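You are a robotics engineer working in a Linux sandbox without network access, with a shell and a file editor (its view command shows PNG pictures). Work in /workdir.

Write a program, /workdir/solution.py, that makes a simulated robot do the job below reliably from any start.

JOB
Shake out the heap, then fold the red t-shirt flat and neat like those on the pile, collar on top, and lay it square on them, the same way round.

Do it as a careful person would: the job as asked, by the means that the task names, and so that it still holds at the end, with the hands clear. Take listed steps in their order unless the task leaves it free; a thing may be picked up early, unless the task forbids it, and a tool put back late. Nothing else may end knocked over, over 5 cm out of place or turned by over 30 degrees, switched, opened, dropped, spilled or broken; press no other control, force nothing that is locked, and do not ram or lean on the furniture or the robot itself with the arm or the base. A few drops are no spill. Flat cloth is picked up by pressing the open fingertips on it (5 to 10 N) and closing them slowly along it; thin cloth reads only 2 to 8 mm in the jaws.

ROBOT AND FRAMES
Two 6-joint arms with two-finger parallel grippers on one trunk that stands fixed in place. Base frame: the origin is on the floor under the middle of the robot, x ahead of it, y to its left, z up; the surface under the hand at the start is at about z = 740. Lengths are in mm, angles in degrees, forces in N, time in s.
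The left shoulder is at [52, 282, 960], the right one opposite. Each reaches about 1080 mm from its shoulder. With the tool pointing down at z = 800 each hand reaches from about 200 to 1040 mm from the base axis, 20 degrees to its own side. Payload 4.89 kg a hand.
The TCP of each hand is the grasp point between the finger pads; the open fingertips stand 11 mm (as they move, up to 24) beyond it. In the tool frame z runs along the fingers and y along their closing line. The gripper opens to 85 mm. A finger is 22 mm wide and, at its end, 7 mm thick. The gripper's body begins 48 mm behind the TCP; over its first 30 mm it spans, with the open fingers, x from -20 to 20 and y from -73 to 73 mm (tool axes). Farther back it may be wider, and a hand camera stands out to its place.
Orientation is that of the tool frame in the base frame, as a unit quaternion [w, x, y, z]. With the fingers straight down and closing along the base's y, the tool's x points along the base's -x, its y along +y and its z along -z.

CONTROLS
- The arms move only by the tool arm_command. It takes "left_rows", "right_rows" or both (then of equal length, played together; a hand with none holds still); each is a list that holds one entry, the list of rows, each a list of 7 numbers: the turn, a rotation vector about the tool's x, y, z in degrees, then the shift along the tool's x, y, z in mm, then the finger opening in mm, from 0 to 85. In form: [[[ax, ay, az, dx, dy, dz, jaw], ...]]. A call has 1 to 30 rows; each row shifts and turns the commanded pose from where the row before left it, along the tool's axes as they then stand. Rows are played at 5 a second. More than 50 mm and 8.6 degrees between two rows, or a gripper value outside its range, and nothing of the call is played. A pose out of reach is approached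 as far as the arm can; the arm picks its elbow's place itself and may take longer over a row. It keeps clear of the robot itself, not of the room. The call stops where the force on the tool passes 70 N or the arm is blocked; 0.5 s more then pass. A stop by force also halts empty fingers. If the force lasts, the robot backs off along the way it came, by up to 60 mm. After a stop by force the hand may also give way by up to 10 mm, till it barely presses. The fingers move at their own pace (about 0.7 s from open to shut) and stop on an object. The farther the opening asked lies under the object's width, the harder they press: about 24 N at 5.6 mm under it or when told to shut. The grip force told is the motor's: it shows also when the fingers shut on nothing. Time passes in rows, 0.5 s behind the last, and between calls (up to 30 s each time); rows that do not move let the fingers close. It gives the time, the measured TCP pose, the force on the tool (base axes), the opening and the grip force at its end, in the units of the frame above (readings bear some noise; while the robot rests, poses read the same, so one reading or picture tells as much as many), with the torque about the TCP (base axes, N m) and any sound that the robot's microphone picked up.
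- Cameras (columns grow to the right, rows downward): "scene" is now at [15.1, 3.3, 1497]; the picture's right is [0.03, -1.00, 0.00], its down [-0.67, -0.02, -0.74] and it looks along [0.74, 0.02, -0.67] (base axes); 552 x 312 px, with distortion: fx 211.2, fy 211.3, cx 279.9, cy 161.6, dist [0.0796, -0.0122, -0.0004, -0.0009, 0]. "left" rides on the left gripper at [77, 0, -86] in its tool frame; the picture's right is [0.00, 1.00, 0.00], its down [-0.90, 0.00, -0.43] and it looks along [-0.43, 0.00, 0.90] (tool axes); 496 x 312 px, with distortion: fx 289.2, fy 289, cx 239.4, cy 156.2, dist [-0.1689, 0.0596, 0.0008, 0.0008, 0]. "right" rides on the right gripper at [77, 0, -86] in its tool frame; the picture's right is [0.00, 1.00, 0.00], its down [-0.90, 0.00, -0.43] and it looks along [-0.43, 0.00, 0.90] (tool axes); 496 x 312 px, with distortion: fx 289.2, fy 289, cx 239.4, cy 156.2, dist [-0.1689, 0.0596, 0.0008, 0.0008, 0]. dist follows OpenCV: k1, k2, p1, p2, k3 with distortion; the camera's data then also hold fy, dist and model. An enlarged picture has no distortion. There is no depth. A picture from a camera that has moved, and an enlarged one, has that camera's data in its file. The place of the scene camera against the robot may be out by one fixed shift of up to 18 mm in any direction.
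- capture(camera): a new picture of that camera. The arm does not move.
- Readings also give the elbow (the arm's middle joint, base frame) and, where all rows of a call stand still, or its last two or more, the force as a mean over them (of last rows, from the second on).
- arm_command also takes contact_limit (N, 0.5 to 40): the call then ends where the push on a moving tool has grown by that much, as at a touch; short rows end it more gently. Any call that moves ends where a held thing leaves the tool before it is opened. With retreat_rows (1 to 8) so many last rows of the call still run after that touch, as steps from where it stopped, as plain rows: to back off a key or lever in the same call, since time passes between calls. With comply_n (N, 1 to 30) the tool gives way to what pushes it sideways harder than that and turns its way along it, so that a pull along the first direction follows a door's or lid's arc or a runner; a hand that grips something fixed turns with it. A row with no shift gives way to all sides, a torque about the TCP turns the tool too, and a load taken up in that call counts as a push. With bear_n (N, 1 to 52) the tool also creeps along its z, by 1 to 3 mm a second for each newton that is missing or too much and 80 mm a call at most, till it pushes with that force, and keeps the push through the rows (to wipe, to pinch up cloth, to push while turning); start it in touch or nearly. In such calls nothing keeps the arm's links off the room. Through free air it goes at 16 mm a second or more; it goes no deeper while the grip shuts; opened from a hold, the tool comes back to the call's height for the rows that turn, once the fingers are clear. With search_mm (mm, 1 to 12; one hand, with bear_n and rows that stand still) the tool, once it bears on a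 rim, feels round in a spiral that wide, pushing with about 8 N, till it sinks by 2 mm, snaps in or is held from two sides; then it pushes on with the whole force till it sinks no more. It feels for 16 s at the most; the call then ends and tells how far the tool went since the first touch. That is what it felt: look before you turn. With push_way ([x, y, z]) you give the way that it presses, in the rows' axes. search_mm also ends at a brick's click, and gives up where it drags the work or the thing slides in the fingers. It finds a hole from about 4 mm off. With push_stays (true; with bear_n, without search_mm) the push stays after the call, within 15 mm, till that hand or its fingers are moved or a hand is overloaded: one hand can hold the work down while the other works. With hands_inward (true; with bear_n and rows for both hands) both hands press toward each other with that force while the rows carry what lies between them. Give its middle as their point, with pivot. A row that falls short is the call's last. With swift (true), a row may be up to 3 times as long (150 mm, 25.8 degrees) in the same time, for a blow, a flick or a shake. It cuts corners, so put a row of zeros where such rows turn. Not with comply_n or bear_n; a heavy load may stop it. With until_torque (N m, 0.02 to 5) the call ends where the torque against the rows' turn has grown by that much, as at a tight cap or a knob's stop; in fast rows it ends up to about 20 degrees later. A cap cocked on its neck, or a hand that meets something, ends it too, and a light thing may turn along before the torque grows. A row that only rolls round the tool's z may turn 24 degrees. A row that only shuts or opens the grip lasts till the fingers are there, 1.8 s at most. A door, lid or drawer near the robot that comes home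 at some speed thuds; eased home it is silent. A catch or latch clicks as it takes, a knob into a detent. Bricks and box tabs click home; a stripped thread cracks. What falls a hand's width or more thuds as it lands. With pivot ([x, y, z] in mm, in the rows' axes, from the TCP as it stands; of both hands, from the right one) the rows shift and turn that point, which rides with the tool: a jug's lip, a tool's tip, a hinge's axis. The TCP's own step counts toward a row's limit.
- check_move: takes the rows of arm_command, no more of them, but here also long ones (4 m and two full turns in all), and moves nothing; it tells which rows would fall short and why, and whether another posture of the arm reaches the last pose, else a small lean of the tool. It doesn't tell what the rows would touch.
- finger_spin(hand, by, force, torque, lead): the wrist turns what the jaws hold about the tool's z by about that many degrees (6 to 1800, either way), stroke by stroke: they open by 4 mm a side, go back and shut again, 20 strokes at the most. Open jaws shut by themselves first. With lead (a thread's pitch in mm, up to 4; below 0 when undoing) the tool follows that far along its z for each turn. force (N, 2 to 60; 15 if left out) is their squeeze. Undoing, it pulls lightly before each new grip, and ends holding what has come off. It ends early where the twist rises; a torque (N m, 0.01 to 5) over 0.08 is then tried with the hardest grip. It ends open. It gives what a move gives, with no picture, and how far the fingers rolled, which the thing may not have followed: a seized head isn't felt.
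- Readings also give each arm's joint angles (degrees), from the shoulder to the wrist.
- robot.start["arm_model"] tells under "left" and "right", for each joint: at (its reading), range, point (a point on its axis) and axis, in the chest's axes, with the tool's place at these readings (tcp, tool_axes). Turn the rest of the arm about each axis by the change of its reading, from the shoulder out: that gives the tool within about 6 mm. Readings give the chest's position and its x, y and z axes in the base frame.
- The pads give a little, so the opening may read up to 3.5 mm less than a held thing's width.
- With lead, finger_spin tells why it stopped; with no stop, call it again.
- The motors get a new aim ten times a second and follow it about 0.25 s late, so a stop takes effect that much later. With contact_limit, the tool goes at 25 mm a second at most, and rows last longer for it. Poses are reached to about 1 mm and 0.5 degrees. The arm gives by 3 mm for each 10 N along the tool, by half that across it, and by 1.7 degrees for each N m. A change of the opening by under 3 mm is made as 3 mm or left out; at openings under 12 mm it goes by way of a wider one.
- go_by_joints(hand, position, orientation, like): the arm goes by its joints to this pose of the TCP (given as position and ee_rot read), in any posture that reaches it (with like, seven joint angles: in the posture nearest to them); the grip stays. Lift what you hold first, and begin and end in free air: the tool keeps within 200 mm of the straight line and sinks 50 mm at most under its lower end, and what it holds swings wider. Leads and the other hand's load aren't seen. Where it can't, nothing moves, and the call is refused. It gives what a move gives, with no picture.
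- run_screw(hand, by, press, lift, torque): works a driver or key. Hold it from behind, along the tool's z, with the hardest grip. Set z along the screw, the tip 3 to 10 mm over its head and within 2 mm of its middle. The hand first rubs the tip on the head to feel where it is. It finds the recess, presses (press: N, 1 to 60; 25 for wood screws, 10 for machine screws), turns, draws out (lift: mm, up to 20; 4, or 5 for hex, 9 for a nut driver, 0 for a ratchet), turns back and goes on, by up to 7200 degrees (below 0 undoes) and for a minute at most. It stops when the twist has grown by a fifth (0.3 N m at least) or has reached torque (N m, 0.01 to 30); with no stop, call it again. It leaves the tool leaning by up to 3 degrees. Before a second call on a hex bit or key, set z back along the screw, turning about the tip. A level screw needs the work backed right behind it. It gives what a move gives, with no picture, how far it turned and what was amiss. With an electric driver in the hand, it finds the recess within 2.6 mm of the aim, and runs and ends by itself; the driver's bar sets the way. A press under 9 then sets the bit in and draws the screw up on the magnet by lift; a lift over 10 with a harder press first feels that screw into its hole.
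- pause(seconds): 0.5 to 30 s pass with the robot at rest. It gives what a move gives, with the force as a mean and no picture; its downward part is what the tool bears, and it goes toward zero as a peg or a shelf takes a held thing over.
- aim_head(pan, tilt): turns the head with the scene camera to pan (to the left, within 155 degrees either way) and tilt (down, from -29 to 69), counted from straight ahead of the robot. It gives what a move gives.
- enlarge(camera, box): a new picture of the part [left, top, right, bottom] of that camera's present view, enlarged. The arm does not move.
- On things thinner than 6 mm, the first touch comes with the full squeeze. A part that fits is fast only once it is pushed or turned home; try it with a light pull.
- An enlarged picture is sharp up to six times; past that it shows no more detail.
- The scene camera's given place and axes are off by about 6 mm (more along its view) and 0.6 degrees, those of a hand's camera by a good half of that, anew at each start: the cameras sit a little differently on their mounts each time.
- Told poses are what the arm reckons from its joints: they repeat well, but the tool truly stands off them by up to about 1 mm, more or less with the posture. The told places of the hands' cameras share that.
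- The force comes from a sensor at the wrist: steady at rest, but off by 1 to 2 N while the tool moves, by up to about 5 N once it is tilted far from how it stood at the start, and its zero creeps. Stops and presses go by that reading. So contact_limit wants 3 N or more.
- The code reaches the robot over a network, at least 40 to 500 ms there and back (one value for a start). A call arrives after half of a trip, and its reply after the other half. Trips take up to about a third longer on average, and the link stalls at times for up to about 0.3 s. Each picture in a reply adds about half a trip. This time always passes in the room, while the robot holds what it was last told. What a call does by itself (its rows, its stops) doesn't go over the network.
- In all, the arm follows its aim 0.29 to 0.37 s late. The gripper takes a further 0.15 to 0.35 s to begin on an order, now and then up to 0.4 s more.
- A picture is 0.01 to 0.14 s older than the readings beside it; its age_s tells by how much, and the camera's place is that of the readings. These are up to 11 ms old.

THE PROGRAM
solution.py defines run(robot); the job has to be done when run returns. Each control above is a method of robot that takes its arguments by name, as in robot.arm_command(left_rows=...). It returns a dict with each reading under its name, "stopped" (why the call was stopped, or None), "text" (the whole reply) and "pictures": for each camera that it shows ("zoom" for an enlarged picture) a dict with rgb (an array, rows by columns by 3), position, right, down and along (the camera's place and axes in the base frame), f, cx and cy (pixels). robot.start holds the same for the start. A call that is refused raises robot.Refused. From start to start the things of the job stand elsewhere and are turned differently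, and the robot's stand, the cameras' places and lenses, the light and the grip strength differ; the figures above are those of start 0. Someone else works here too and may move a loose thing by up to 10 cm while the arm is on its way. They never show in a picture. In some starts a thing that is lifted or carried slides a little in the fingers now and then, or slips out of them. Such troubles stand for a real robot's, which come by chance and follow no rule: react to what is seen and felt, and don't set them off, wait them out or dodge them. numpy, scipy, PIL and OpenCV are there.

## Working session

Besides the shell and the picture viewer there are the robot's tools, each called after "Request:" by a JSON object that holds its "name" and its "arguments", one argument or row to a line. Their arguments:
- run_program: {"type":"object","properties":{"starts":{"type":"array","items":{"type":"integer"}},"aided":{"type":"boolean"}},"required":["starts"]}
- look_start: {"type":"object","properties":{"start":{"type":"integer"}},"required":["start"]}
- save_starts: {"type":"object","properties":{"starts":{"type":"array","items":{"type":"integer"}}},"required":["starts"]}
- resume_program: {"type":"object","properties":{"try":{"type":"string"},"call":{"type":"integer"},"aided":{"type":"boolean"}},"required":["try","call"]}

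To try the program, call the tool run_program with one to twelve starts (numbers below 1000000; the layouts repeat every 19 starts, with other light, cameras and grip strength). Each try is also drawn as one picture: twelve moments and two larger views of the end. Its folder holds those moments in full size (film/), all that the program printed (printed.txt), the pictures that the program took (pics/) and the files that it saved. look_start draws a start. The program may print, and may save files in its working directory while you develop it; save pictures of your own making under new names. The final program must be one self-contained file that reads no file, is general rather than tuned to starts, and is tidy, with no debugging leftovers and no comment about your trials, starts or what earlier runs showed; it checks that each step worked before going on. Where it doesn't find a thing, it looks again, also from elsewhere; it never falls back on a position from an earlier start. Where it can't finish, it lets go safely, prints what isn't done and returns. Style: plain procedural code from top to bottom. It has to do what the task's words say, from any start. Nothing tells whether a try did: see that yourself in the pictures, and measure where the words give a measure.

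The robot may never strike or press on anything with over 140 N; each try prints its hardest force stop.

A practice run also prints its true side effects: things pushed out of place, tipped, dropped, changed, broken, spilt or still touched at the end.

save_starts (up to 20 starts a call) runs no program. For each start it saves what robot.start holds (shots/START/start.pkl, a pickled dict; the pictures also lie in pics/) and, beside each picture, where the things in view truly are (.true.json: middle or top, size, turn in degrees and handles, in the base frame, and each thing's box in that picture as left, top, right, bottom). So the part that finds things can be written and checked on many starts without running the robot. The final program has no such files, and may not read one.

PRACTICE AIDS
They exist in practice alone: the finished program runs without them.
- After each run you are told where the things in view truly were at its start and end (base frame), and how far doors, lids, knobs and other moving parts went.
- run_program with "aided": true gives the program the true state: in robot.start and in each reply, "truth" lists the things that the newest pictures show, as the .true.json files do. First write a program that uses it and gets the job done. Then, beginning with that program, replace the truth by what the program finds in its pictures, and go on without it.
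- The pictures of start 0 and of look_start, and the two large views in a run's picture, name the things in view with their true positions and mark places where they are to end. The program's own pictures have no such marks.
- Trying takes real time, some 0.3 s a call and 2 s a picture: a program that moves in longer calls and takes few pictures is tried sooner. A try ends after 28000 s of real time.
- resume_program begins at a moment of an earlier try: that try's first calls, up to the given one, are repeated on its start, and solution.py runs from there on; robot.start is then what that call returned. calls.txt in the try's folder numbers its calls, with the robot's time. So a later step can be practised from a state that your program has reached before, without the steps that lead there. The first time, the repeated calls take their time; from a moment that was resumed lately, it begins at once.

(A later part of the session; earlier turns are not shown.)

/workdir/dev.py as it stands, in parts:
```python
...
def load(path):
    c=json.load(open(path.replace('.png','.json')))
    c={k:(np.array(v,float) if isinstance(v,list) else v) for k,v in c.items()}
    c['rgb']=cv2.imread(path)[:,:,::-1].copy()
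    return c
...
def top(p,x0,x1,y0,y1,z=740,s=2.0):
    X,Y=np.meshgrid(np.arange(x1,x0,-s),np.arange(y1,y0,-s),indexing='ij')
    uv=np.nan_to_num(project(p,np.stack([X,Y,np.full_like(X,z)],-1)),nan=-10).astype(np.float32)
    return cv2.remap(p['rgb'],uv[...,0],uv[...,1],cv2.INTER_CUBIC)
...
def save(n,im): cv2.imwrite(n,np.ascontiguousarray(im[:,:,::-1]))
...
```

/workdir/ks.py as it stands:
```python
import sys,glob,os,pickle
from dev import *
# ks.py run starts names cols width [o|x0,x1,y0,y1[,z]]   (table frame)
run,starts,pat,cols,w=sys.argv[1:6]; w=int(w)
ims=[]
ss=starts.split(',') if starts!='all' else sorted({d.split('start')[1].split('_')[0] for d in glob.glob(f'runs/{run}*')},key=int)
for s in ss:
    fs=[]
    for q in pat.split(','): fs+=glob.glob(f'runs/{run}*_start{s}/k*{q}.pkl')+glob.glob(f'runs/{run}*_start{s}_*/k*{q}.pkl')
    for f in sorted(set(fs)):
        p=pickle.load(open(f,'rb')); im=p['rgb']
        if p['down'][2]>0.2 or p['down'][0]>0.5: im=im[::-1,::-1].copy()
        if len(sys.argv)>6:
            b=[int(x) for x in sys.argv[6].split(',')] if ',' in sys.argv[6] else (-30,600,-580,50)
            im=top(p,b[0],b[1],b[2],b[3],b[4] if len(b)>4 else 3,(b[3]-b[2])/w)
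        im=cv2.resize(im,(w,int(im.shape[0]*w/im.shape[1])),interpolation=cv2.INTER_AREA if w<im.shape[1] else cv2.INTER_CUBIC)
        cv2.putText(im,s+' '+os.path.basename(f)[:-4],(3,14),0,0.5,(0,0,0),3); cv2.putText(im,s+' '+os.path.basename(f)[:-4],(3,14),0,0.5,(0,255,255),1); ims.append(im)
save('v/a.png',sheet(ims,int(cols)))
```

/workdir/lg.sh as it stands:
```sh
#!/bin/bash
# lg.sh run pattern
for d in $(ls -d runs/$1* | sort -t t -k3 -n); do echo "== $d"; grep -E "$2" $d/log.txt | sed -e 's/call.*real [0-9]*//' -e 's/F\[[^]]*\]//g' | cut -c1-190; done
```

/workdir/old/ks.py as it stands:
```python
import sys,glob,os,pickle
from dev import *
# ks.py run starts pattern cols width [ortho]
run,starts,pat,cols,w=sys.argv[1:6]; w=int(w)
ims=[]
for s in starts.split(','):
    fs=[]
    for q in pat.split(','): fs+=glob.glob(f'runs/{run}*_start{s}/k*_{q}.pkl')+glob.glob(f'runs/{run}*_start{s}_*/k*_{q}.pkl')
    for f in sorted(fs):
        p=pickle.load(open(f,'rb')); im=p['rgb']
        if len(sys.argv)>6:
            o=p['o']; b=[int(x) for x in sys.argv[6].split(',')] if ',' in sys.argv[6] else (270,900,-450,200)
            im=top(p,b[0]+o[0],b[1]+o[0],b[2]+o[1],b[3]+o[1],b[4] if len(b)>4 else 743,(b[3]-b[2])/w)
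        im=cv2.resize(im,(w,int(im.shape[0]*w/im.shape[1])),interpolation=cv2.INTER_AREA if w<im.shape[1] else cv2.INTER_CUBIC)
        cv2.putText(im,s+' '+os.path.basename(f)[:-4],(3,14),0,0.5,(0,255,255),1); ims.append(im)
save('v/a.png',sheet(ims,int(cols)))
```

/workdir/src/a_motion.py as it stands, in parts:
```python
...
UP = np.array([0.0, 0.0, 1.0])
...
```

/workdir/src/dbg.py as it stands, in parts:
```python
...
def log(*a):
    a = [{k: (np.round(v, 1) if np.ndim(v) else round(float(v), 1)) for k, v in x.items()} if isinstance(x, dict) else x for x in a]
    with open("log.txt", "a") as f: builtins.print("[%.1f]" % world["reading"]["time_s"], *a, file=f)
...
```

View /workdir/v/a.png

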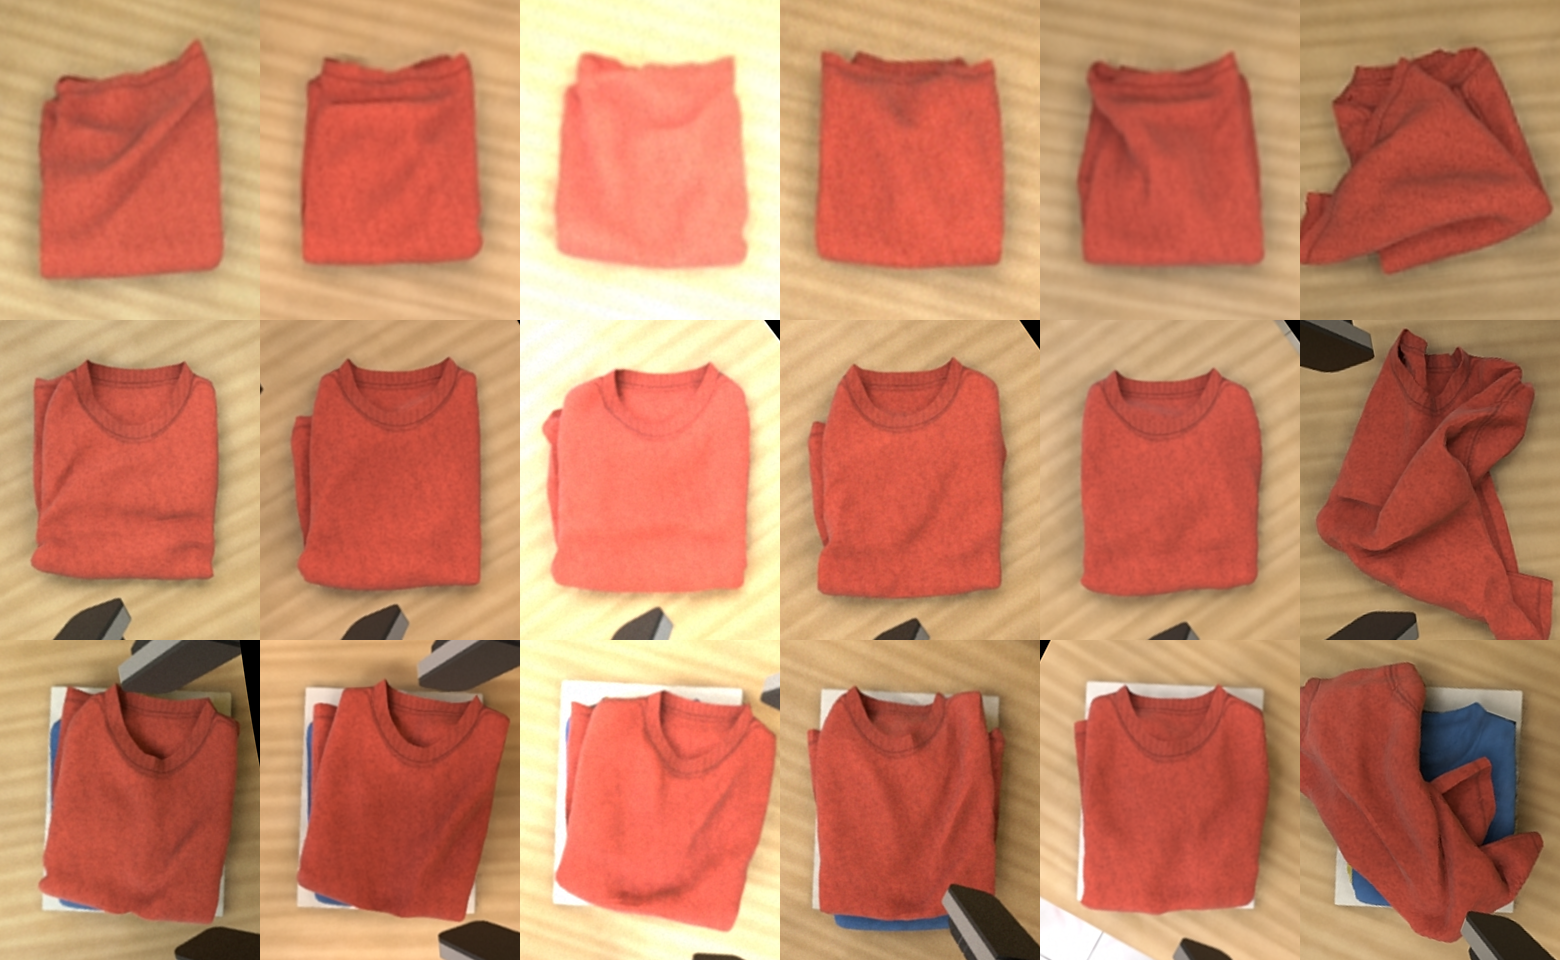

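```bash
cd /workdir && ./lg.sh 025 "pile \{|on pile| B " | cut -c1-260; python ks.py 025 all _tow 4 400
```

```text
== runs/025_start20
[264.2] pile {'middle': array([ 178.3, -683.5]), 'length': 213.2, 'heading': 28.9, 'width': 170.5}
[302.0]       B {'centre': [536.0, -793.0, 779.0], 'size': [189.0, 229.0, 21.0], 'yaw': -62.0, 'tilt': 0, 'foot_top_z': [769.0, 790.0]}
[302.0]   on pile [[12.0, 9.0], [4.0, 9.0], [2.0, 0.0]] [4. 9.]
== runs/025_start22
== runs/025_start23
[216.5] pile {'middle': array([ 169.3, -646.2]), 'length': 219.4, 'heading': -13.4, 'width': 176.3}
[252.1]       B {'centre': [473.0, -663.0, 779.0], 'size': [189.0, 229.0, 21.0], 'yaw': -105.0, 'tilt': 0, 'foot_top_z': [769.0, 790.0]}
[252.1]   on pile [[-4.0, 13.0], [-1.0, 8.0], [-1.0, -5.0]] [7. 8.]
== runs/025_start37
[224.9] pile {'middle': array([ 315. , -628.5]), 'length': 211.6, 'heading': -7.5, 'width': 169.7}
[262.5]       B {'centre': [621.0, -494.0, 779.0], 'size': [189.0, 229.0, 21.0], 'yaw': -99.0, 'tilt': 0, 'foot_top_z': [769.0, 790.0]}
[262.5]   on pile [[4.0, -8.0], [3.0, -2.0], [-13.0, -9.0]] [13.  9.]
== runs/025_start46
[269.1] pile {'middle': array([ 235.7, -613.3]), 'length': 215.7, 'heading': -22.8, 'width': 171.4}
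[307.5]       B {'centre': [536.0, -579.0, 779.0], 'size': [189.0, 229.0, 21.0], 'yaw': -114.0, 'tilt': 0, 'foot_top_z': [769.0, 790.0]}
[307.5]   on pile [[7.0, 3.0], [5.0, -1.0], [10.0, -6.0]] [16.  2.]
== runs/025_start50
[258.0] pile {'middle': array([ 268. , -616.5]), 'length': 215.7, 'heading': -29.6, 'width': 172.2}
[300.4]       B {'centre': [511.0, -518.0, 779.0], 'size': [189.0, 229.0, 21.0], 'yaw': -121.0, 'tilt': 0, 'foot_top_z': [769.0, 790.0]}
[300.4]   on pile [[-4.0, 12.0], [-2.0, 12.0], [-0.0, 4.0]] [13. 10.]
== runs/025_start51
[256.5] pile {'middle': array([ 301.2, -716.9]), 'length': 218.7, 'heading': -13.2, 'width': 174.7}
[292.6]       B {'centre': [546.0, -630.0, 779.0], 'size': [189.0, 229.0, 21.0], 'yaw': -104.0, 'tilt': 0, 'foot_top_z': [769.0, 790.0]}
[292.6]   on pile [[-2.0, 12.0], [-1.0, 8.0], [1.0, 5.0]] [15.  7.]
== runs/025_start54
[232.0] pile {'middle': array([ 330.8, -689.7]), 'length': 216.5, 'heading': -11.3, 'width': 173.8}
[273.1]       B {'centre': [634.0, -465.0, 779.0], 'size': [189.0, 229.0, 21.0], 'yaw': -103.0, 'tilt': 0, 'foot_top_z': [769.0, 790.0]}
[273.1]   on pile [[-11.0, 19.0], [-6.0, 14.0], [-3.0, 3.0]] [17.  5.]
== runs/025_start57
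[201.8] pile {'middle': array([ 341.6, -655.2]), 'length': 214.8, 'heading': 20.5, 'width': 171.6}
[237.9]       B {'centre': [623.0, -527.0, 779.0], 'size': [189.0, 229.0, 21.0], 'yaw': -68.0, 'tilt': 0, 'foot_top_z': [769.0, 790.0]}
[237.9]   on pile [[17.0, 9.0], [7.0, 2.0], [4.0, -0.0]] [9. 9.]
== runs/025_start63
[255.4] pile {'middle': array([ 289.4, -610.5]), 'length': 215.7, 'heading': 18.4, 'width': 172.6}
[294.3]       B {'centre': [594.0, -770.0, 779.0], 'size': [189.0, 229.0, 21.0], 'yaw': -72.0, 'tilt': 0, 'foot_top_z': [769.0, 790.0]}
[294.3]   on pile [[101.0, -94.0], [33.0, -21.0], [-9.0, 17.0]] [30. 34.]
== runs/025_start68
[262.2] pile {'middle': array([ 266. , -713.8]), 'length': 212.4, 'heading': -4.7, 'width': 169.0}
[304.8]       B {'centre': [617.0, -830.0, 779.0], 'size': [189.0, 229.0, 21.0], 'yaw': -95.0, 'tilt': 0, 'foot_top_z': [769.0, 790.0]}
[304.8]   on pile [[-8.0, 32.0], [-8.0, 18.0], [3.0, 3.0]] [18.  7.]
== runs/025_start104
[256.8] pile {'middle': array([ 226.2, -681. ]), 'length': 217.0, 'heading': 14.7, 'width': 173.3}
[302.3]       B {'centre': [436.0, -492.0, 779.0], 'size': [189.0, 229.0, 21.0], 'yaw': -77.0, 'tilt': 0, 'foot_top_z': [769.0, 790.0]}
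[302.3]   on pile [[-5.0, 39.0], [-3.0, 31.0], [4.0, 11.0]] [ 2. 19.]
```

View /workdir/v/a.png

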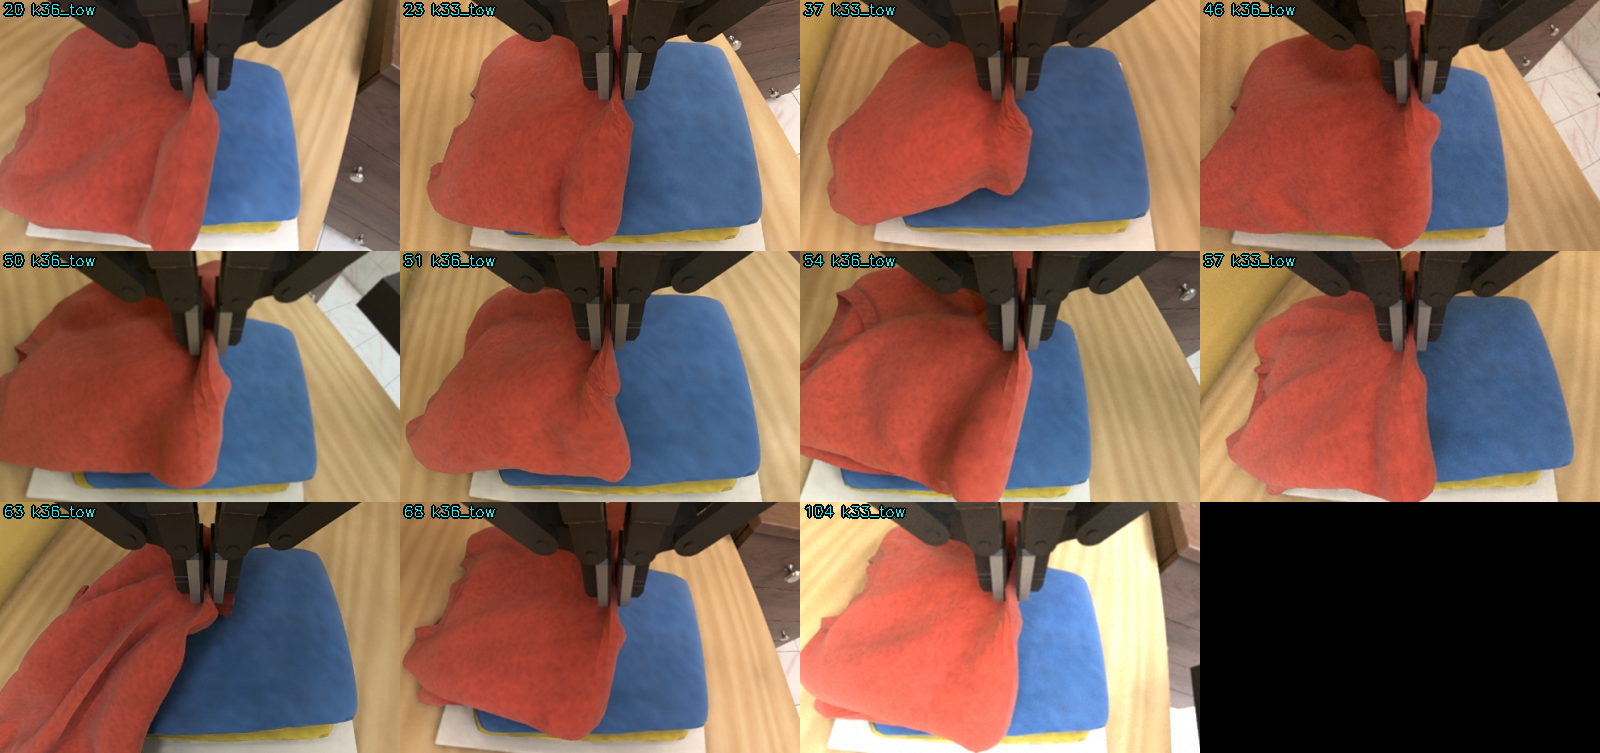

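```bash
cd /workdir && sed -n '/^def check_packet/,$p' old/019/d_fold.py | cut -c1-170; grep -E "tug|on pile" runs/01[6-9]*/log.txt | cut -c1-170 | head -70
```

```text
def check_packet(frame, outline, pile, allowed):
    """Compares the folded shirt with those on the pile, before it is carried there."""
    along = into(frame, outline)[0]
    edges = edges_at(frame, outline, np.linspace(along.min() + 30, along.max() - 45, 4))
    faults = [np.abs(edges.sum(1) - pile["width"] - 5).max(), np.ptp(edges[:, 0] - edges[:, 1]) / 2, abs(np.ptp(along) - pile["length"])]
    tell("halved"); log("  packet", round(along.min()), round(along.max()), edges.T.round().tolist(), "faults", np.round(faults))  #D
    if max(faults) > allowed:
        raise Setback("the folded shirt isn't square or not of the pile's size")


# ---------------------------------------------------------------- onto the pile

def carry_to_pile(frame, pile):
    """Takes the packet by the middle of its fold, turns it over and draws it onto the pile from behind."""
    tag("packet")  #D
    picture, shirt = look_at_table()
    outline = outline_of(largest(red(top_view(picture, TABLE_GRID, 10))))
    along, side = into(frame, outline)
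    edges = edges_at(frame, outline, along.min() + np.array([35, 70]))
    middle = (edges[:, 0] - edges[:, 1]).mean() / 2
    fold = along[np.abs(side - middle) < 15].min()
    pinch(picture, {"right": spot(out_of(frame, fold + 12, middle), frame["heading"], 0, 56, 12, 3)})
    start, back = pose_of("right"), -unit(frame["heading"])
    turn = pile["heading"] - frame["heading"] - 180 * np.sign(start[3] - frame["heading"])
    aside, behind = np.array([150, start[1] - 40]), out_of(pile, 160, 0)
    lean = (22, 34)[(START + DEV["round"]) % 2]; log("  variant", lean)  #D
    legs = [right_to(start[:2] - 10 * back, 60, lean=0.3 * lean * back),
            right_to(start[:2] + 20 * back, 140, lean=0.7 * lean * back), right_to(aside, 235, lean=lean * back)]
    for part in (0.2, 0.4, 0.6, 0.8, 1.0):
        turned = turn * min(1, part / 0.8)
        legs.append(right_to(aside + (behind - aside) * [part ** 2, part], 268, yaw=start[3] + turned,
                             lean=-lean * unit(frame["heading"] + turned)))
    move(*legs, dict(each(["right"]), rows=2), step=40)
    check_hold(["right"])
    end, ahead = 15 - (along.max() - fold) / 2, unit(pile["heading"])
    for last in range(44, 0, -4):
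        if DEV["round"] == 0: break  #D
        if not trouble("right", changed(pose_of("right"), at=[*out_of(pile, end - 10, 0), 75], lean=last * ahead)[None]):
            break
    move(right_to(out_of(pile, 170, 0), 215), right_to(out_of(pile, 70, 0), 200), right_to(out_of(pile, end + 80, 0), 150),
         right_to(out_of(pile, end + 25, 0), 95, lean=(lean + last) / 2 * ahead),
         right_to(out_of(pile, end, 0), 70, lean=last * ahead), step=25)
    check_hold(["right"])
    tell("laid")  #D
    move({"right": dict(jaw=55)}, {"right": dict(by=[*(-22 * ahead), 14], lean=0.85 * last * ahead)},
         {"right": dict(by=[*(-10 * ahead), 60], lean=0.4 * last * ahead)})


def smooth(pile):
    """Sets the shut fingertips on the chest and spreads them."""
    tag("end"); look_at_pile(pile["middle"])  #D
    at = out_of(pile, pile["length"] / 2 - 70, 0)
    move(right_to(at, 130, yaw=pile["heading"], lean=[0, 0], jaw=0), right_to(at, 76), step=70)
    move(dict(each(["right"]), rows=6), dict(each(["right"], jaw=85), rows=5), bear_n=3)
    tell("smoothed")  #D
    move({"right": dict(by=[0, 0, 70])})


def square_up(pile, allowed):
    """Tugs out the edges that lie inside the pile's, then checks edges and collar."""
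    places = np.linspace(pile["length"] / 2 - 48, 35 - pile["length"] / 2, 3)
    grid = patch(pile["middle"], pile["heading"], 200, 180)
    tugged = np.zeros((3, 2), bool)
    while True:
        tag("end")  #D
        picture = look_at_pile(pile["middle"])
        outline = outline_of(largest(red(top_view(picture, grid, PACKET_TOP))), grid)
        edges = edges_at(pile, outline, places) - pile["width"] / 2
        along = into(pile, outline)[0]
        ends = np.array([along.max(), -along.min()]) - pile["length"] / 2
        tell("end"); log("  on pile", edges.round().tolist(), ends.round())  #D
        row, column = np.unravel_index(np.where(tugged, 0, edges).argmin(), edges.shape)
        if edges[row, column] > -13 or tugged[row, column]:
            break
        tugged[row, column] = True
        way = (1 - 2 * column) * unit(pile["heading"] + 90)
        at = out_of(pile, places[row], 0) + (pile["width"] / 2 + edges[row, column] - 6) * way
        try:
            pinch(picture, {"right": spot(at, bearing(way), 0, 36, PACKET_TOP)})
            move({"right": dict(by=[0, 0, 10])}, {"right": dict(by=(-edges[row, column] - 11) * way)}, step=15)
            move({"right": dict(jaw=30)}, {"right": dict(by=[*(6 * way), 50])})
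        except Setback as setback:
            log("SETBACK", setback)  #D
            recover()
    along, side = into(pile, grid[blue(top_view(picture, grid, PILE_TOP))])
    if ((np.abs(along) > pile["length"] / 2 + 20) | (np.abs(side) > pile["width"] / 2 + 20)).sum() > 150:
        raise Setback("the pile has moved")
    seam = front_seam(picture, dict(middle=out_of(pile, pile["length"] / 2 + 20, 0), heading=pile["heading"]), PACKET_TOP)
    if seam is None or abs(seam) > allowed:
        raise Setback("the collar doesn't show in the middle on top")
    if max(np.abs(edges).max(), np.abs(ends).max(), edges.sum(1).max(), abs(ends.sum())) > allowed:
        raise Setback("the shirt doesn't lie square on the pile")


def run(robot):
    world.update(robot=robot, reading=robot.start, jaw={hand: 85.0 for hand in HANDS})
    way = -150
    for allowed in (22, 24, 25, 25, 25):
        allowed = 99; DEV["round"] = DEV.get("round", -1) + 1  #D
        try:
            if "pile" not in world:
                tag("table")  #D
                find_table()
                tag("pile")  #D
                world["pile"] = find_pile()
            picture, outline, frame = fold_sides(*shake_out(way), world["pile"]["width"])
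            way = frame["heading"] - 15
            check_packet(frame, fold_half(picture, outline, frame), world["pile"], allowed)
            if START % 4 == 0 and not DEV["round"]: raise Setback("forced")  #D
            tag("pile")  #D
            world["pile"] = pile = find_pile(world["pile"]["middle"])
            log("pile", pile)  #D
            way = pile["heading"] - 15
            carry_to_pile(frame, pile)
            smooth(pile)
            square_up(pile, allowed)
            log("DONE")  #D
            side_view(pile)  #D
            if DEV["round"] == 0: raise Setback("forced")  #D
            return
        except Setback as setback:
            log("GAVE UP", setback)  #D
            recover()
            if DEV["round"] == 1: break  #D
runs/016_start1/log.txt:[215.1] tug -1 -115.99999999999999 115.99999999999999 80.00000000000003
runs/016_start1/log.txt:[231.2] tug 1 -114.0 110.00000000000001 70.00000000000006
runs/017_start12/log.txt:[257.0]   on pile [[-9.0, 15.0], [5.0, 23.0]] [14.  2.]
runs/017_start13/log.txt:[239.1]   on pile [[-11.0, -13.0], [7.0, 11.0]] [15. -5.]
runs/017_start13/log.txt:[257.4]   on pile [[-13.0, -9.0], [5.0, 15.0]] [13. -7.]
runs/017_start13/log.txt:[272.1]   on pile [[-7.0, -13.0], [9.0, 11.0]] [13. -5.]
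runs/017_start13/log.txt:[289.0]   on pile [[-9.0, -9.0], [7.0, 15.0]] [15. -7.]
runs/017_start14/log.txt:[261.8]   on pile [[-25.0, 1.0], [-17.0, 27.0]] [13.  3.]
runs/017_start14/log.txt:[274.9]   on pile [[-9.0, 1.0], [-13.0, 23.0]] [15.  1.]
runs/017_start14/log.txt:[288.9]   on pile [[-5.0, 1.0], [-9.0, 13.0]] [11.  5.]
runs/017_start15/log.txt:[293.6]   on pile [[2.0, -22.0], [28.0, 4.0]] [29. -5.]
runs/017_start15/log.txt:[310.2]   on pile [[-4.0, -6.0], [22.0, 8.0]] [19. -7.]
runs/017_start16/log.txt:[236.3]   on pile [[-18.0, -6.0], [8.0, 10.0]] [30. -6.]
runs/017_start16/log.txt:[253.5]   on pile [[-10.0, -8.0], [4.0, 8.0]] [18. -2.]
runs/017_start16/log.txt:[271.1]   on pile [[-6.0, -10.0], [4.0, 6.0]] [16. -2.]
runs/017_start16/log.txt:[282.6]   on pile [[-10.0, -6.0], [4.0, 10.0]] [18. -2.]
runs/017_start17/log.txt:[192.6]   on pile [[-24.0, -4.0], [4.0, 14.0]] [13. -5.]
runs/017_start17/log.txt:[203.9]   on pile [[-6.0, -20.0], [8.0, 8.0]] [11. -7.]
runs/017_start17/log.txt:[216.3]   on pile [[-14.0, -10.0], [6.0, 14.0]] [11. -7.]
runs/017_start17/log.txt:[231.0]   on pile [[-6.0, -16.0], [8.0, 10.0]] [11. -7.]
runs/017_start18/log.txt:[193.7]   on pile [[2.0, -14.0], [2.0, 6.0]] [25. -9.]
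runs/017_start18/log.txt:[205.6]   on pile [[2.0, -6.0], [-6.0, 12.0]] [ 19. -15.]
runs/017_start43/log.txt:[242.8]   on pile [[-3.0, 9.0], [-1.0, 19.0]] [15. -3.]
runs/017_start44/log.txt:[273.6]   on pile [[-4.0, -12.0], [10.0, 14.0]] [17. -1.]
runs/017_start44/log.txt:[289.1]   on pile [[-14.0, -6.0], [4.0, 16.0]] [17. -5.]
runs/017_start44/log.txt:[308.8]   on pile [[-8.0, -4.0], [12.0, 14.0]] [17. -5.]
runs/017_start58/log.txt:[250.5]   on pile [[-12.0, -10.0], [12.0, 8.0]] [9. 5.]
runs/017_start58/log.txt:[265.2]   on pile [[-10.0, -18.0], [14.0, 6.0]] [7. 5.]
runs/017_start58/log.txt:[278.9]   on pile [[-16.0, -4.0], [8.0, 10.0]] [9. 5.]
runs/017_start58/log.txt:[299.7]   on pile [[-10.0, -10.0], [12.0, 8.0]] [7. 5.]
runs/018_start24/log.txt:[236.0]   on pile [[-9.0, -9.0], [-1.0, 5.0], [1.0, 11.0]] [11.  5.]
runs/018_start25/log.txt:[259.1]   on pile [[-16.0, -6.0], [6.0, 8.0], [12.0, 14.0]] [12.  8.]
runs/018_start25/log.txt:[273.1]   on pile [[-10.0, -14.0], [8.0, 2.0], [16.0, 14.0]] [8. 6.]
runs/018_start25/log.txt:[292.5]   on pile [[-12.0, -8.0], [6.0, 8.0], [12.0, 16.0]] [6. 6.]
runs/018_start26/log.txt:[248.8]   on pile [[-9.0, -7.0], [-1.0, 1.0], [5.0, 5.0]] [8. 6.]
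runs/018_start27/log.txt:[250.9]   on pile [[-16.0, -10.0], [0.0, 4.0], [6.0, 8.0]] [18. -4.]
runs/018_start27/log.txt:[271.1]   on pile [[-6.0, -14.0], [8.0, 0.0], [10.0, 0.0]] [22. -6.]
runs/018_start27/log.txt:[287.7]   on pile [[-12.0, -10.0], [2.0, 6.0], [6.0, 4.0]] [20. -6.]
runs/018_start30/log.txt:[271.5]   on pile [[-11.0, -9.0], [3.0, -1.0], [7.0, 1.0]] [7. 5.]
runs/018_start31/log.txt:[254.5]   on pile [[-5.0, 21.0], [15.0, -11.0], [27.0, -33.0]] [33.  3.]
runs/018_start31/log.txt:[267.3]   on pile [[-1.0, 21.0], [-3.0, 5.0], [-1.0, -11.0]] [25. 13.]
runs/018_start32/log.txt:[259.5]   on pile [[13.0, -11.0], [15.0, 3.0], [-7.0, -15.0]] [22. -8.]
runs/018_start32/log.txt:[270.6]   on pile [[9.0, -7.0], [13.0, 9.0], [-9.0, -9.0]] [18. -2.]
runs/018_start34/log.txt:[213.9]   on pile [[9.0, 29.0], [-7.0, 17.0], [-21.0, -23.0]] [15. -3.]
runs/018_start34/log.txt:[229.4]   on pile [[11.0, 41.0], [-11.0, 27.0], [-27.0, -11.0]] [11.  1.]
runs/018_start34/log.txt:[241.9]   on pile [[15.0, 43.0], [1.0, 25.0], [-15.0, -17.0]] [5. 1.]
runs/018_start35/log.txt:[291.4]   on pile [[5.0, 11.0], [7.0, 3.0], [-3.0, -3.0]] [14.  2.]
runs/019_start38/log.txt:[260.4]   on pile [[-16.0, 8.0], [-8.0, 20.0], [-10.0, 30.0]] [-15.  23.]
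runs/019_start38/log.txt:[281.0]   on pile [[-22.0, 8.0], [-6.0, 20.0], [-10.0, 30.0]] [-15.  23.]
runs/019_start38/log.txt:[601.5]   on pile [[-34.0, 22.0], [-26.0, 30.0], [-24.0, -6.0]] [32. 18.]
runs/019_start38/log.txt:[614.4]   on pile [[-14.0, 20.0], [-10.0, 30.0], [-12.0, -8.0]] [32. 18.]
runs/019_start39/log.txt:[305.0]   on pile [[8.0, -10.0], [4.0, 6.0], [6.0, 10.0]] [-9. 15.]
runs/019_start49/log.txt:[269.4]   on pile [[19.0, 45.0], [-1.0, 17.0], [-23.0, -15.0]] [3. 7.]
runs/019_start49/log.txt:[286.2]   on pile [[27.0, 43.0], [13.0, 15.0], [-7.0, -23.0]] [-3.  9.]
runs/019_start49/log.txt:[303.2]   on pile [[27.0, 43.0], [9.0, 23.0], [-19.0, -5.0]] [ 1. 15.]
runs/019_start49/log.txt:[572.1]   on pile [[-29.0, 7.0], [-21.0, 13.0], [-13.0, 19.0]] [8. 8.]
runs/019_start49/log.txt:[584.0]   on pile [[-9.0, -3.0], [-5.0, 9.0], [-3.0, 15.0]] [10.  6.]
runs/019_start59/log.txt:[228.9]   on pile [[5.0, -9.0], [7.0, 7.0], [7.0, 15.0]] [-5. 17.]
runs/019_start60/log.txt:[485.4]   on pile [[33.0, -29.0], [29.0, -21.0], [-1.0, -11.0]] [3. 1.]
runs/019_start60/log.txt:[497.0]   on pile [[31.0, -9.0], [25.0, -5.0], [-11.0, -5.0]] [ 1. -3.]
runs/019_start62/log.txt:[234.9]   on pile [[9.0, -5.0], [11.0, 5.0], [7.0, 7.0]] [-3. 11.]
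runs/019_start66/log.txt:[260.3]   on pile [[-1.0, -5.0], [5.0, 9.0], [5.0, 13.0]] [-12.  22.]
runs/019_start69/log.txt:[225.9]   on pile [[-13.0, 7.0], [-7.0, 11.0], [3.0, 9.0]] [ 2. 12.]
runs/019_start85/log.txt:[221.0]   on pile [[7.0, -19.0], [13.0, -17.0], [11.0, -7.0]] [-4. 12.]
runs/019_start85/log.txt:[239.7]   on pile [[5.0, -11.0], [9.0, -9.0], [9.0, -5.0]] [-6. 12.]
```

```bash
cd /workdir && python - <<'E'
import sys,glob,os,pickle,re
from dev import *
rows=[]
for d in sorted(glob.glob('runs/019_start*'),key=lambda d:int(d.split('start')[1])):
    L=open(d+'/log.txt').read().split('\n')
    tg=[float(l[1:].split(']')[0]) for l in L if 'GAVE UP' in l]
    if not tg: continue
    fs=sorted(glob.glob(d+'/k*_over.pkl'),key=lambda f:int(os.path.basename(f)[1:].split('_')[0]))
    ims=[]
    for f in fs:
        p=pickle.load(open(f,'rb'))
        if p['time']<tg[0]: continue
        im=top(p,-30,600,-620,10,3,630/130)
        im=cv2.resize(im,(130,130))
        cv2.putText(im,d.split('start')[1]+' '+os.path.basename(f)[1:].split('_')[0],(2,11),0,0.38,(0,0,0),1); ims.append(im)
    ims=ims[:15]
    while len(ims)<15: ims.append(np.zeros((130,130,3),np.uint8))
    rows.append(np.hstack(ims))
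save('v/a.png',np.vstack(rows))
E
```

```text
(no output)
```

View /workdir/v/a.png

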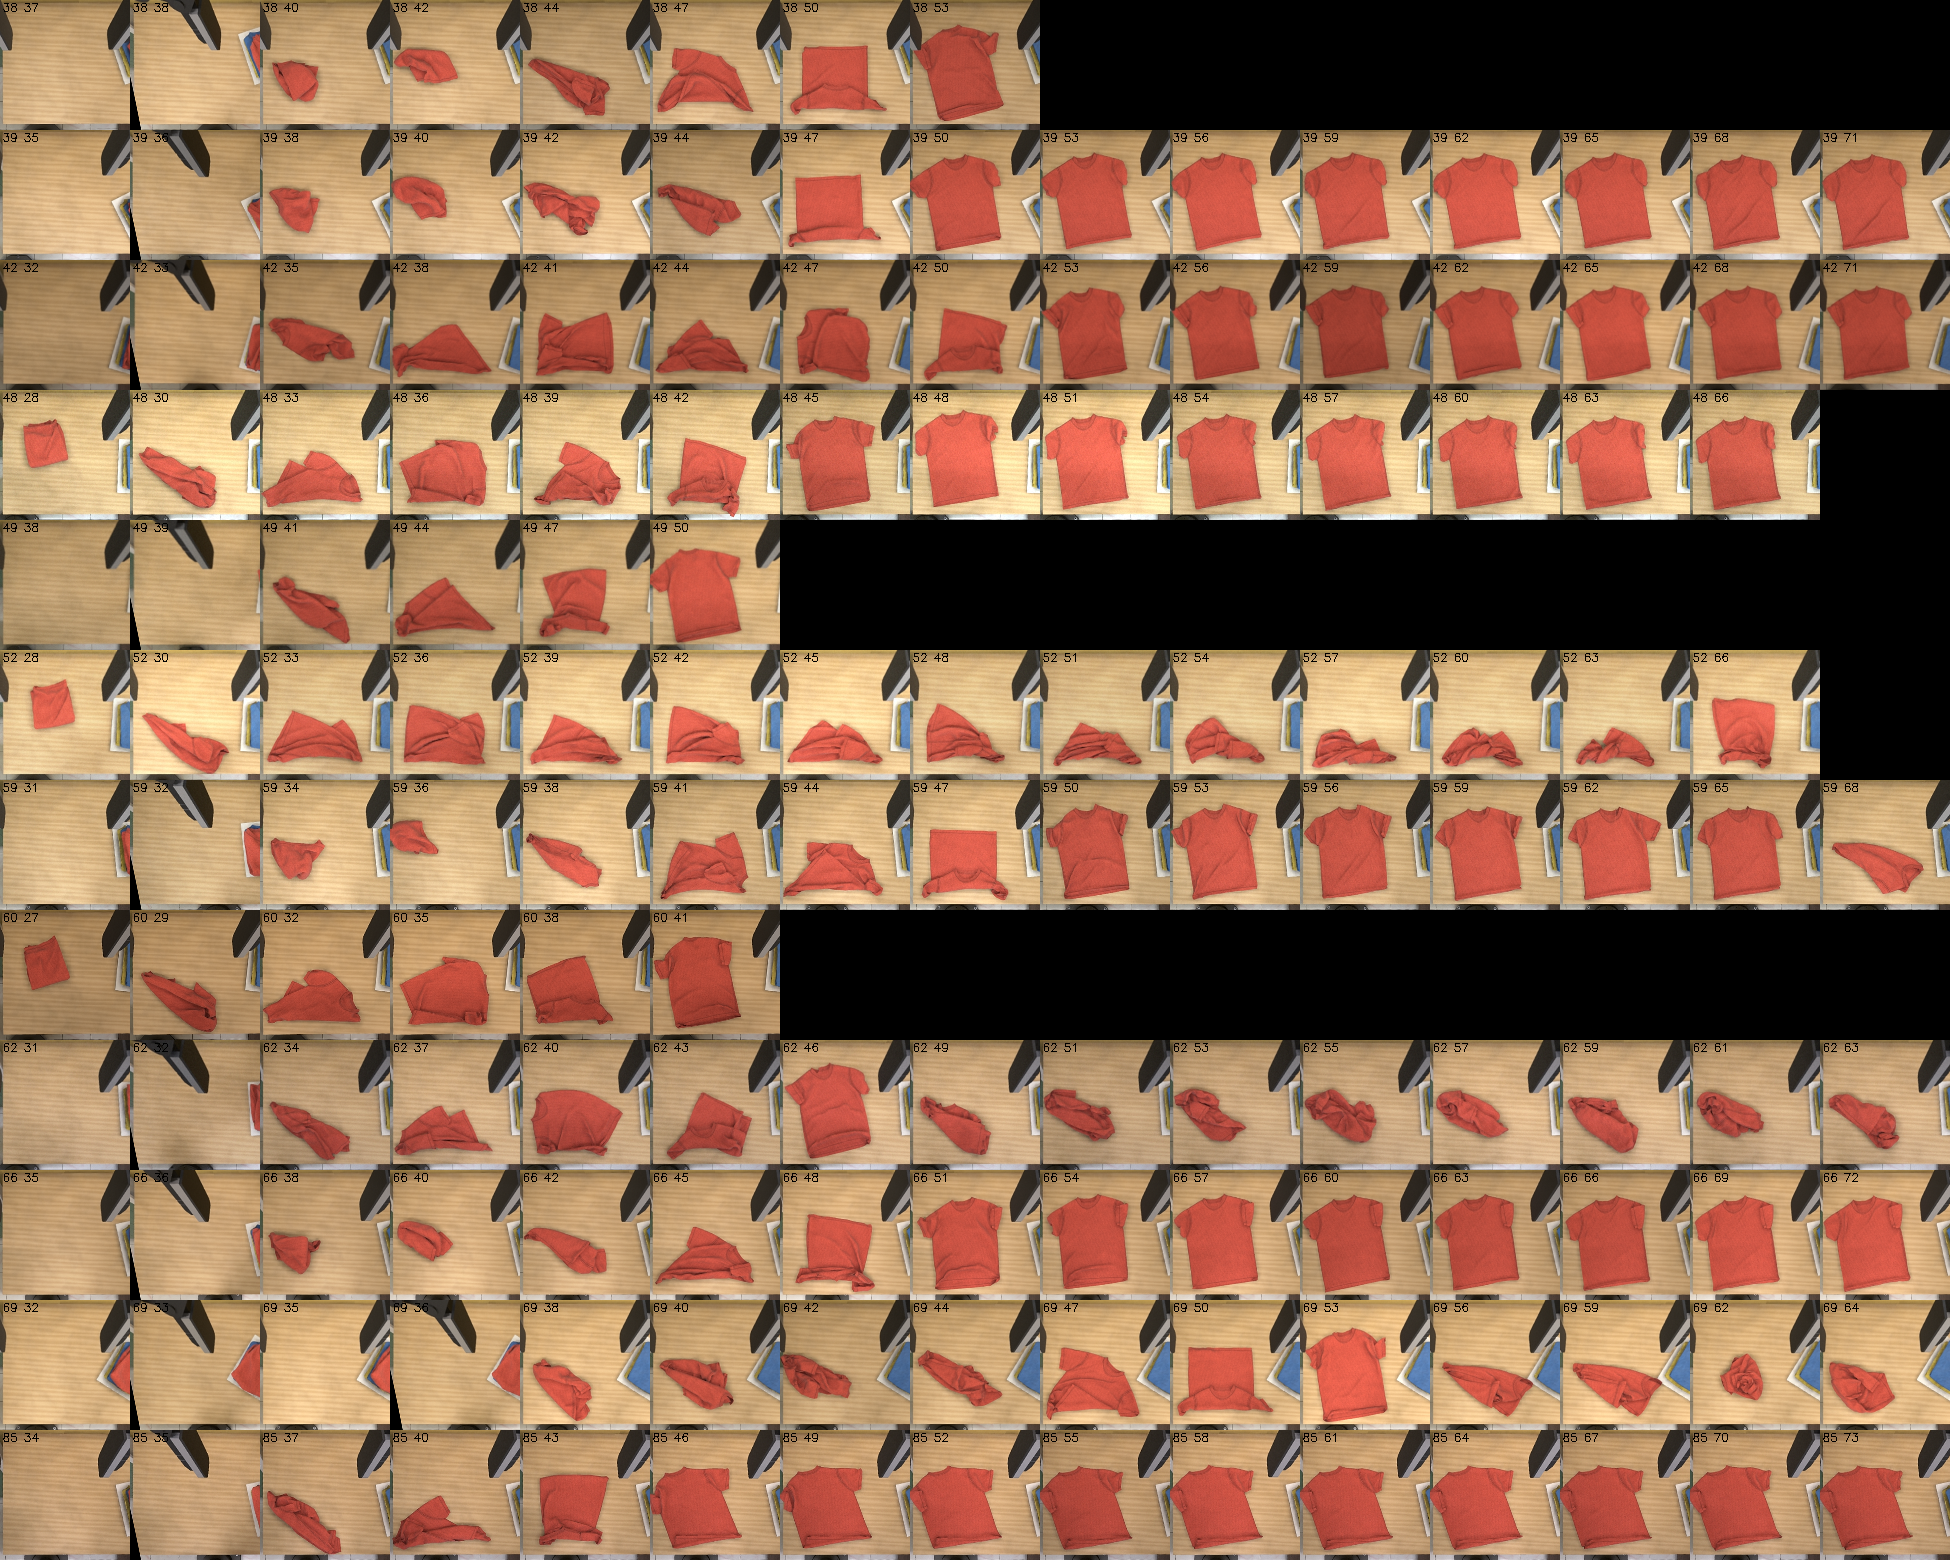

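```bash
cd /workdir && for s in 39 59 62 69 85; do echo == $s; awk '/GAVE UP/{f=1} f' runs/019_start$s/log.txt | grep -E "spread|SETB|last|seam|hung|tight|stopped|!!" | sed -e 's/call.*real [0-9]*//' -e 's/F\[[^]]*\]//g' | cut -c1-130 | tail -22 | head -$([ $s = 62 -o $s = 69 ] && echo 22 || echo 10); done; echo; echo first-pass seams; for f in runs/01[4-9]*/log.txt runs/025*/log.txt; do awk '/fold hem|GAVE/{exit} /  seam/{printf "%s ", $3}' $f; echo -n "| "; done
```

```text
== 39
[492.7] last None area 143896 long 512.0 hem (-171, 437, 320, np.float64(4.5))
[530.8]   spread [ 476.3 -192.2] misfit 4.3 length 430 skew 0.9 shoulders 193 width 320
[530.8] last None area 141368 long 513.0 hem (-168, 437, 320, np.float64(7.8))
[546.4] stopped: stopped in row 9 (right hand): the force on the tool changed by as much as was asked; the commanded pose now lies
[562.6]   spread [ 473.9 -183.9] misfit 4.4 length 433 skew 0.2 shoulders 194 width 320
[562.6] last None area 141488 long 505.0 hem (-168, 437, 320, np.float64(4.0))
[577.9] stopped: stopped in row 9 (right hand): the force on the tool changed by as much as was asked; the commanded pose now lies
[593.8]   spread [ 480.3 -213.4] misfit 4.2 length 431 skew 2.4 shoulders 176 width 320
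[593.8] last None area 140204 long 504.0 hem (-171, 440, 320, np.float64(8.9))
[614.0] stopped: stopped in row 9 (right hand): the force on the tool changed by as much as was asked; the commanded pose now lies
== 59
[415.5] last tips area 99420 long 490.0 hem (0, 340, 320, np.float64(6.6))
[444.0]   spread [ 460.8 -183.8] misfit 6.5 length 422 skew 2.2 shoulders 185 width 317
[444.0] last None area 133416 long 500.0 hem (-171, 436, 317, np.float64(5.4))
[460.5] stopped: stopped in row 4 (right hand): the force on the tool changed by as much as was asked; the commanded pose now lies
[477.6]   spread [ 444.6 -112.4] misfit 3.4 length 419 skew 11.4 shoulders 143 width 314
[477.6] last None area 134200 long 511.0 hem (-171, 431, 314, np.float64(8.7))
[495.7] stopped: stopped in row 5 (left hand): the force on the tool changed by as much as was asked; the commanded pose now lies 
[512.3]   spread [ 470.1 -215.8] misfit 6.0 length 421 skew 0.4 shoulders 205 width 316
[512.3] last None area 137012 long 512.0 hem (-174, 433, 316, np.float64(7.1))
[530.1] stopped: stopped in row 5 (left hand): the force on the tool changed by as much as was asked; the commanded pose now lies 
== 62
[385.0]   !! right hand out of reach, approached as far as the arm can: row 4 (row 4: joint 6 at its end (1 is at the shoulder); s
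[385.0] SETBACK the left hand didn't get to its place
[394.3]   spread [ 474.9 -184.7] misfit 2.0 length 424 skew 1.2 shoulders 191 width 313
[394.3] last None area 132884 long 488.0 hem (-168, 433, 313, np.float64(5.3))
[394.3]   seam 0.039 depth 61 aside -6
[406.9] hung  l [178 120 232 -76   0   0]  gap 84.7 r [ 147 -298  536   20    0    0]  gap 4.1
[416.4] last None area 47868 long 404.0 hem None
[427.9] hung  l [178 120 230 -76   0   0]  gap 84.7 r [ 153 -301  538   20    0    0]  gap 5.2
[437.6] last None area 47232 long 377.0 hem None
[450.2] hung  l [178 120 230 -76   0   0]  gap 84.7 r [ 151 -302  537   20    0    0]  gap 4.1
[459.7] last None area 44620 long 372.0 hem None
[471.7] hung  l [178 121 230 -76   0   0]  gap 84.7 r [ 152 -302  538   20    0    0]  gap 4.3
[481.3] last None area 52632 long 360.0 hem None
[493.7] hung  l [179 120 230 -76   0   0]  gap 84.7 r [ 150 -299  538   20    0    0]  gap 4.9
[503.2] last None area 45988 long 370.0 hem None
[515.9] hung  l [178 120 230 -76   0   0]  gap 84.7 r [ 150 -301  537   20    0    0]  gap 3.5
[525.6] last None area 52496 long 386.0 hem None
[538.1] hung  l [178 120 230 -76   0   0]  gap 84.7 r [ 150 -299  538   20    0    0]  gap 4.3
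[547.6] last None area 43532 long 340.0 hem None
[560.5] hung  l [178 120 230 -76   0   0]  gap 84.7 r [ 151 -297  538   20    0    0]  gap 3.2
[570.1] last None area 44356 long 384.0 hem None
[581.6] hung  l [178 120 231 -76   0   0]  gap 84.7 r [ 153 -300  537   20    0    0]  gap 5.2
== 69
[328.6] hung  l [178 120 230 -77   0   0]  gap 85.3 r [ 148 -299  539   20    0    0]  gap 4.3
[338.1] last None area 43956 long 376.0 hem None
[350.9] hung  l [178 120 230 -77   0   0]  gap 85.3 r [ 150 -299  538   20    0    0]  gap 3.5
[360.6] last None area 47060 long 439.0 hem None
[376.0] stopped: stopped in row 9 (right hand): the force on the tool changed by as much as was asked; the commanded pose now lies
[388.8] last tips area 97124 long 488.0 hem None
[424.5] last tips area 100568 long 505.0 hem (0, 328, 308, np.float64(5.9))
[455.4]   spread [ 454.7 -201.5] misfit 1.9 length 425 skew 1.2 shoulders 191 width 314
[455.4] last None area 131148 long 493.0 hem (-171, 430, 314, np.float64(3.6))
[455.4]   seam 0.038 depth 54 aside 4
[472.0] hung  l [178 120 229 -81   0   0]  gap 85.3 r [ 150 -300  538   20    0    0]  gap 2.3
[481.5] last None area 57860 long 443.0 hem None
[494.2] SETBACK the right hand holds no cloth
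[505.0] last None area 59924 long 436.0 hem None
[527.9] stopped: stopped in row 5 (right hand): the held thing left the tool; the commanded pose is now the measured one
[527.9] SETBACK the arm was stopped: stopped in row 5 (right hand): the held thing left the tool; the commanded pose is now the me
[539.2] last None area 30464 long 229.0 hem None
[557.0] hung  l [179 121 230 -33   0   0]  gap 85.3 r [ 152 -296  539   20    0    0]  gap 7.5
[566.5] last None area 52056 long 350.0 hem None
[579.1] hung  l [178 120 230 -33   0   0]  gap 85.3 r [ 150 -298  537   20    0    0]  gap 3.2
[588.7] last None area 43044 long 367.0 hem None
[601.5] hung  l [178 120 229 -33   0   1]  gap 85.3 r [ 148 -299  538   20    0    0]  gap 4.3
== 85
[370.9] last None area 122312 long 485.0 hem (-168, 390, 326, np.float64(20.3))
[398.0]   spread [ 412.7 -125.8] misfit 1.9 length 385 skew 11.3 shoulders 179 width 334
[398.0] last None area 124840 long 489.0 hem (-171, 387, 334, np.float64(16.6))
[425.4]   spread [ 412.2 -133.6] misfit 2.6 length 381 skew 10.0 shoulders 185 width 333
[425.4] last None area 125264 long 497.0 hem (-171, 385, 333, np.float64(14.2))
[454.1]   spread [ 410.6 -137.1] misfit 2.9 length 385 skew 6.9 shoulders 190 width 328
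[454.1] last None area 126212 long 499.0 hem (-168, 394, 328, np.float64(13.7))
[465.9] stopped: stopped in row 4 (right hand): the force on the tool changed by as much as was asked; the commanded pose now lies
[482.6]   spread [ 416.9 -141.1] misfit 3.6 length 385 skew 6.1 shoulders 192 width 327
[482.6] last None area 126180 long 500.0 hem (-168, 394, 327, np.float64(14.4))

first-pass seams
| | | | | | | | | | | | | | | 0.014 | 0.012 | 0.007 | 0.006 | 0.01 | | 0.009 | 0.009 | 0.01 | | 0.011 | 0.01 | 0.01 | 0.009 | 0.009 | 0.01 | 0.01 | 0.009 | 0.01 | 0.01 | 0.01 | 0.009 | 0.009 | 0.009 | 0.005 | 0.009 | 0.009 | 0.011 | 0.012 | 0.009 | 0.007 | 0.009 | 0.011 | 0.009 | 0.01 | 0.011 | 
```

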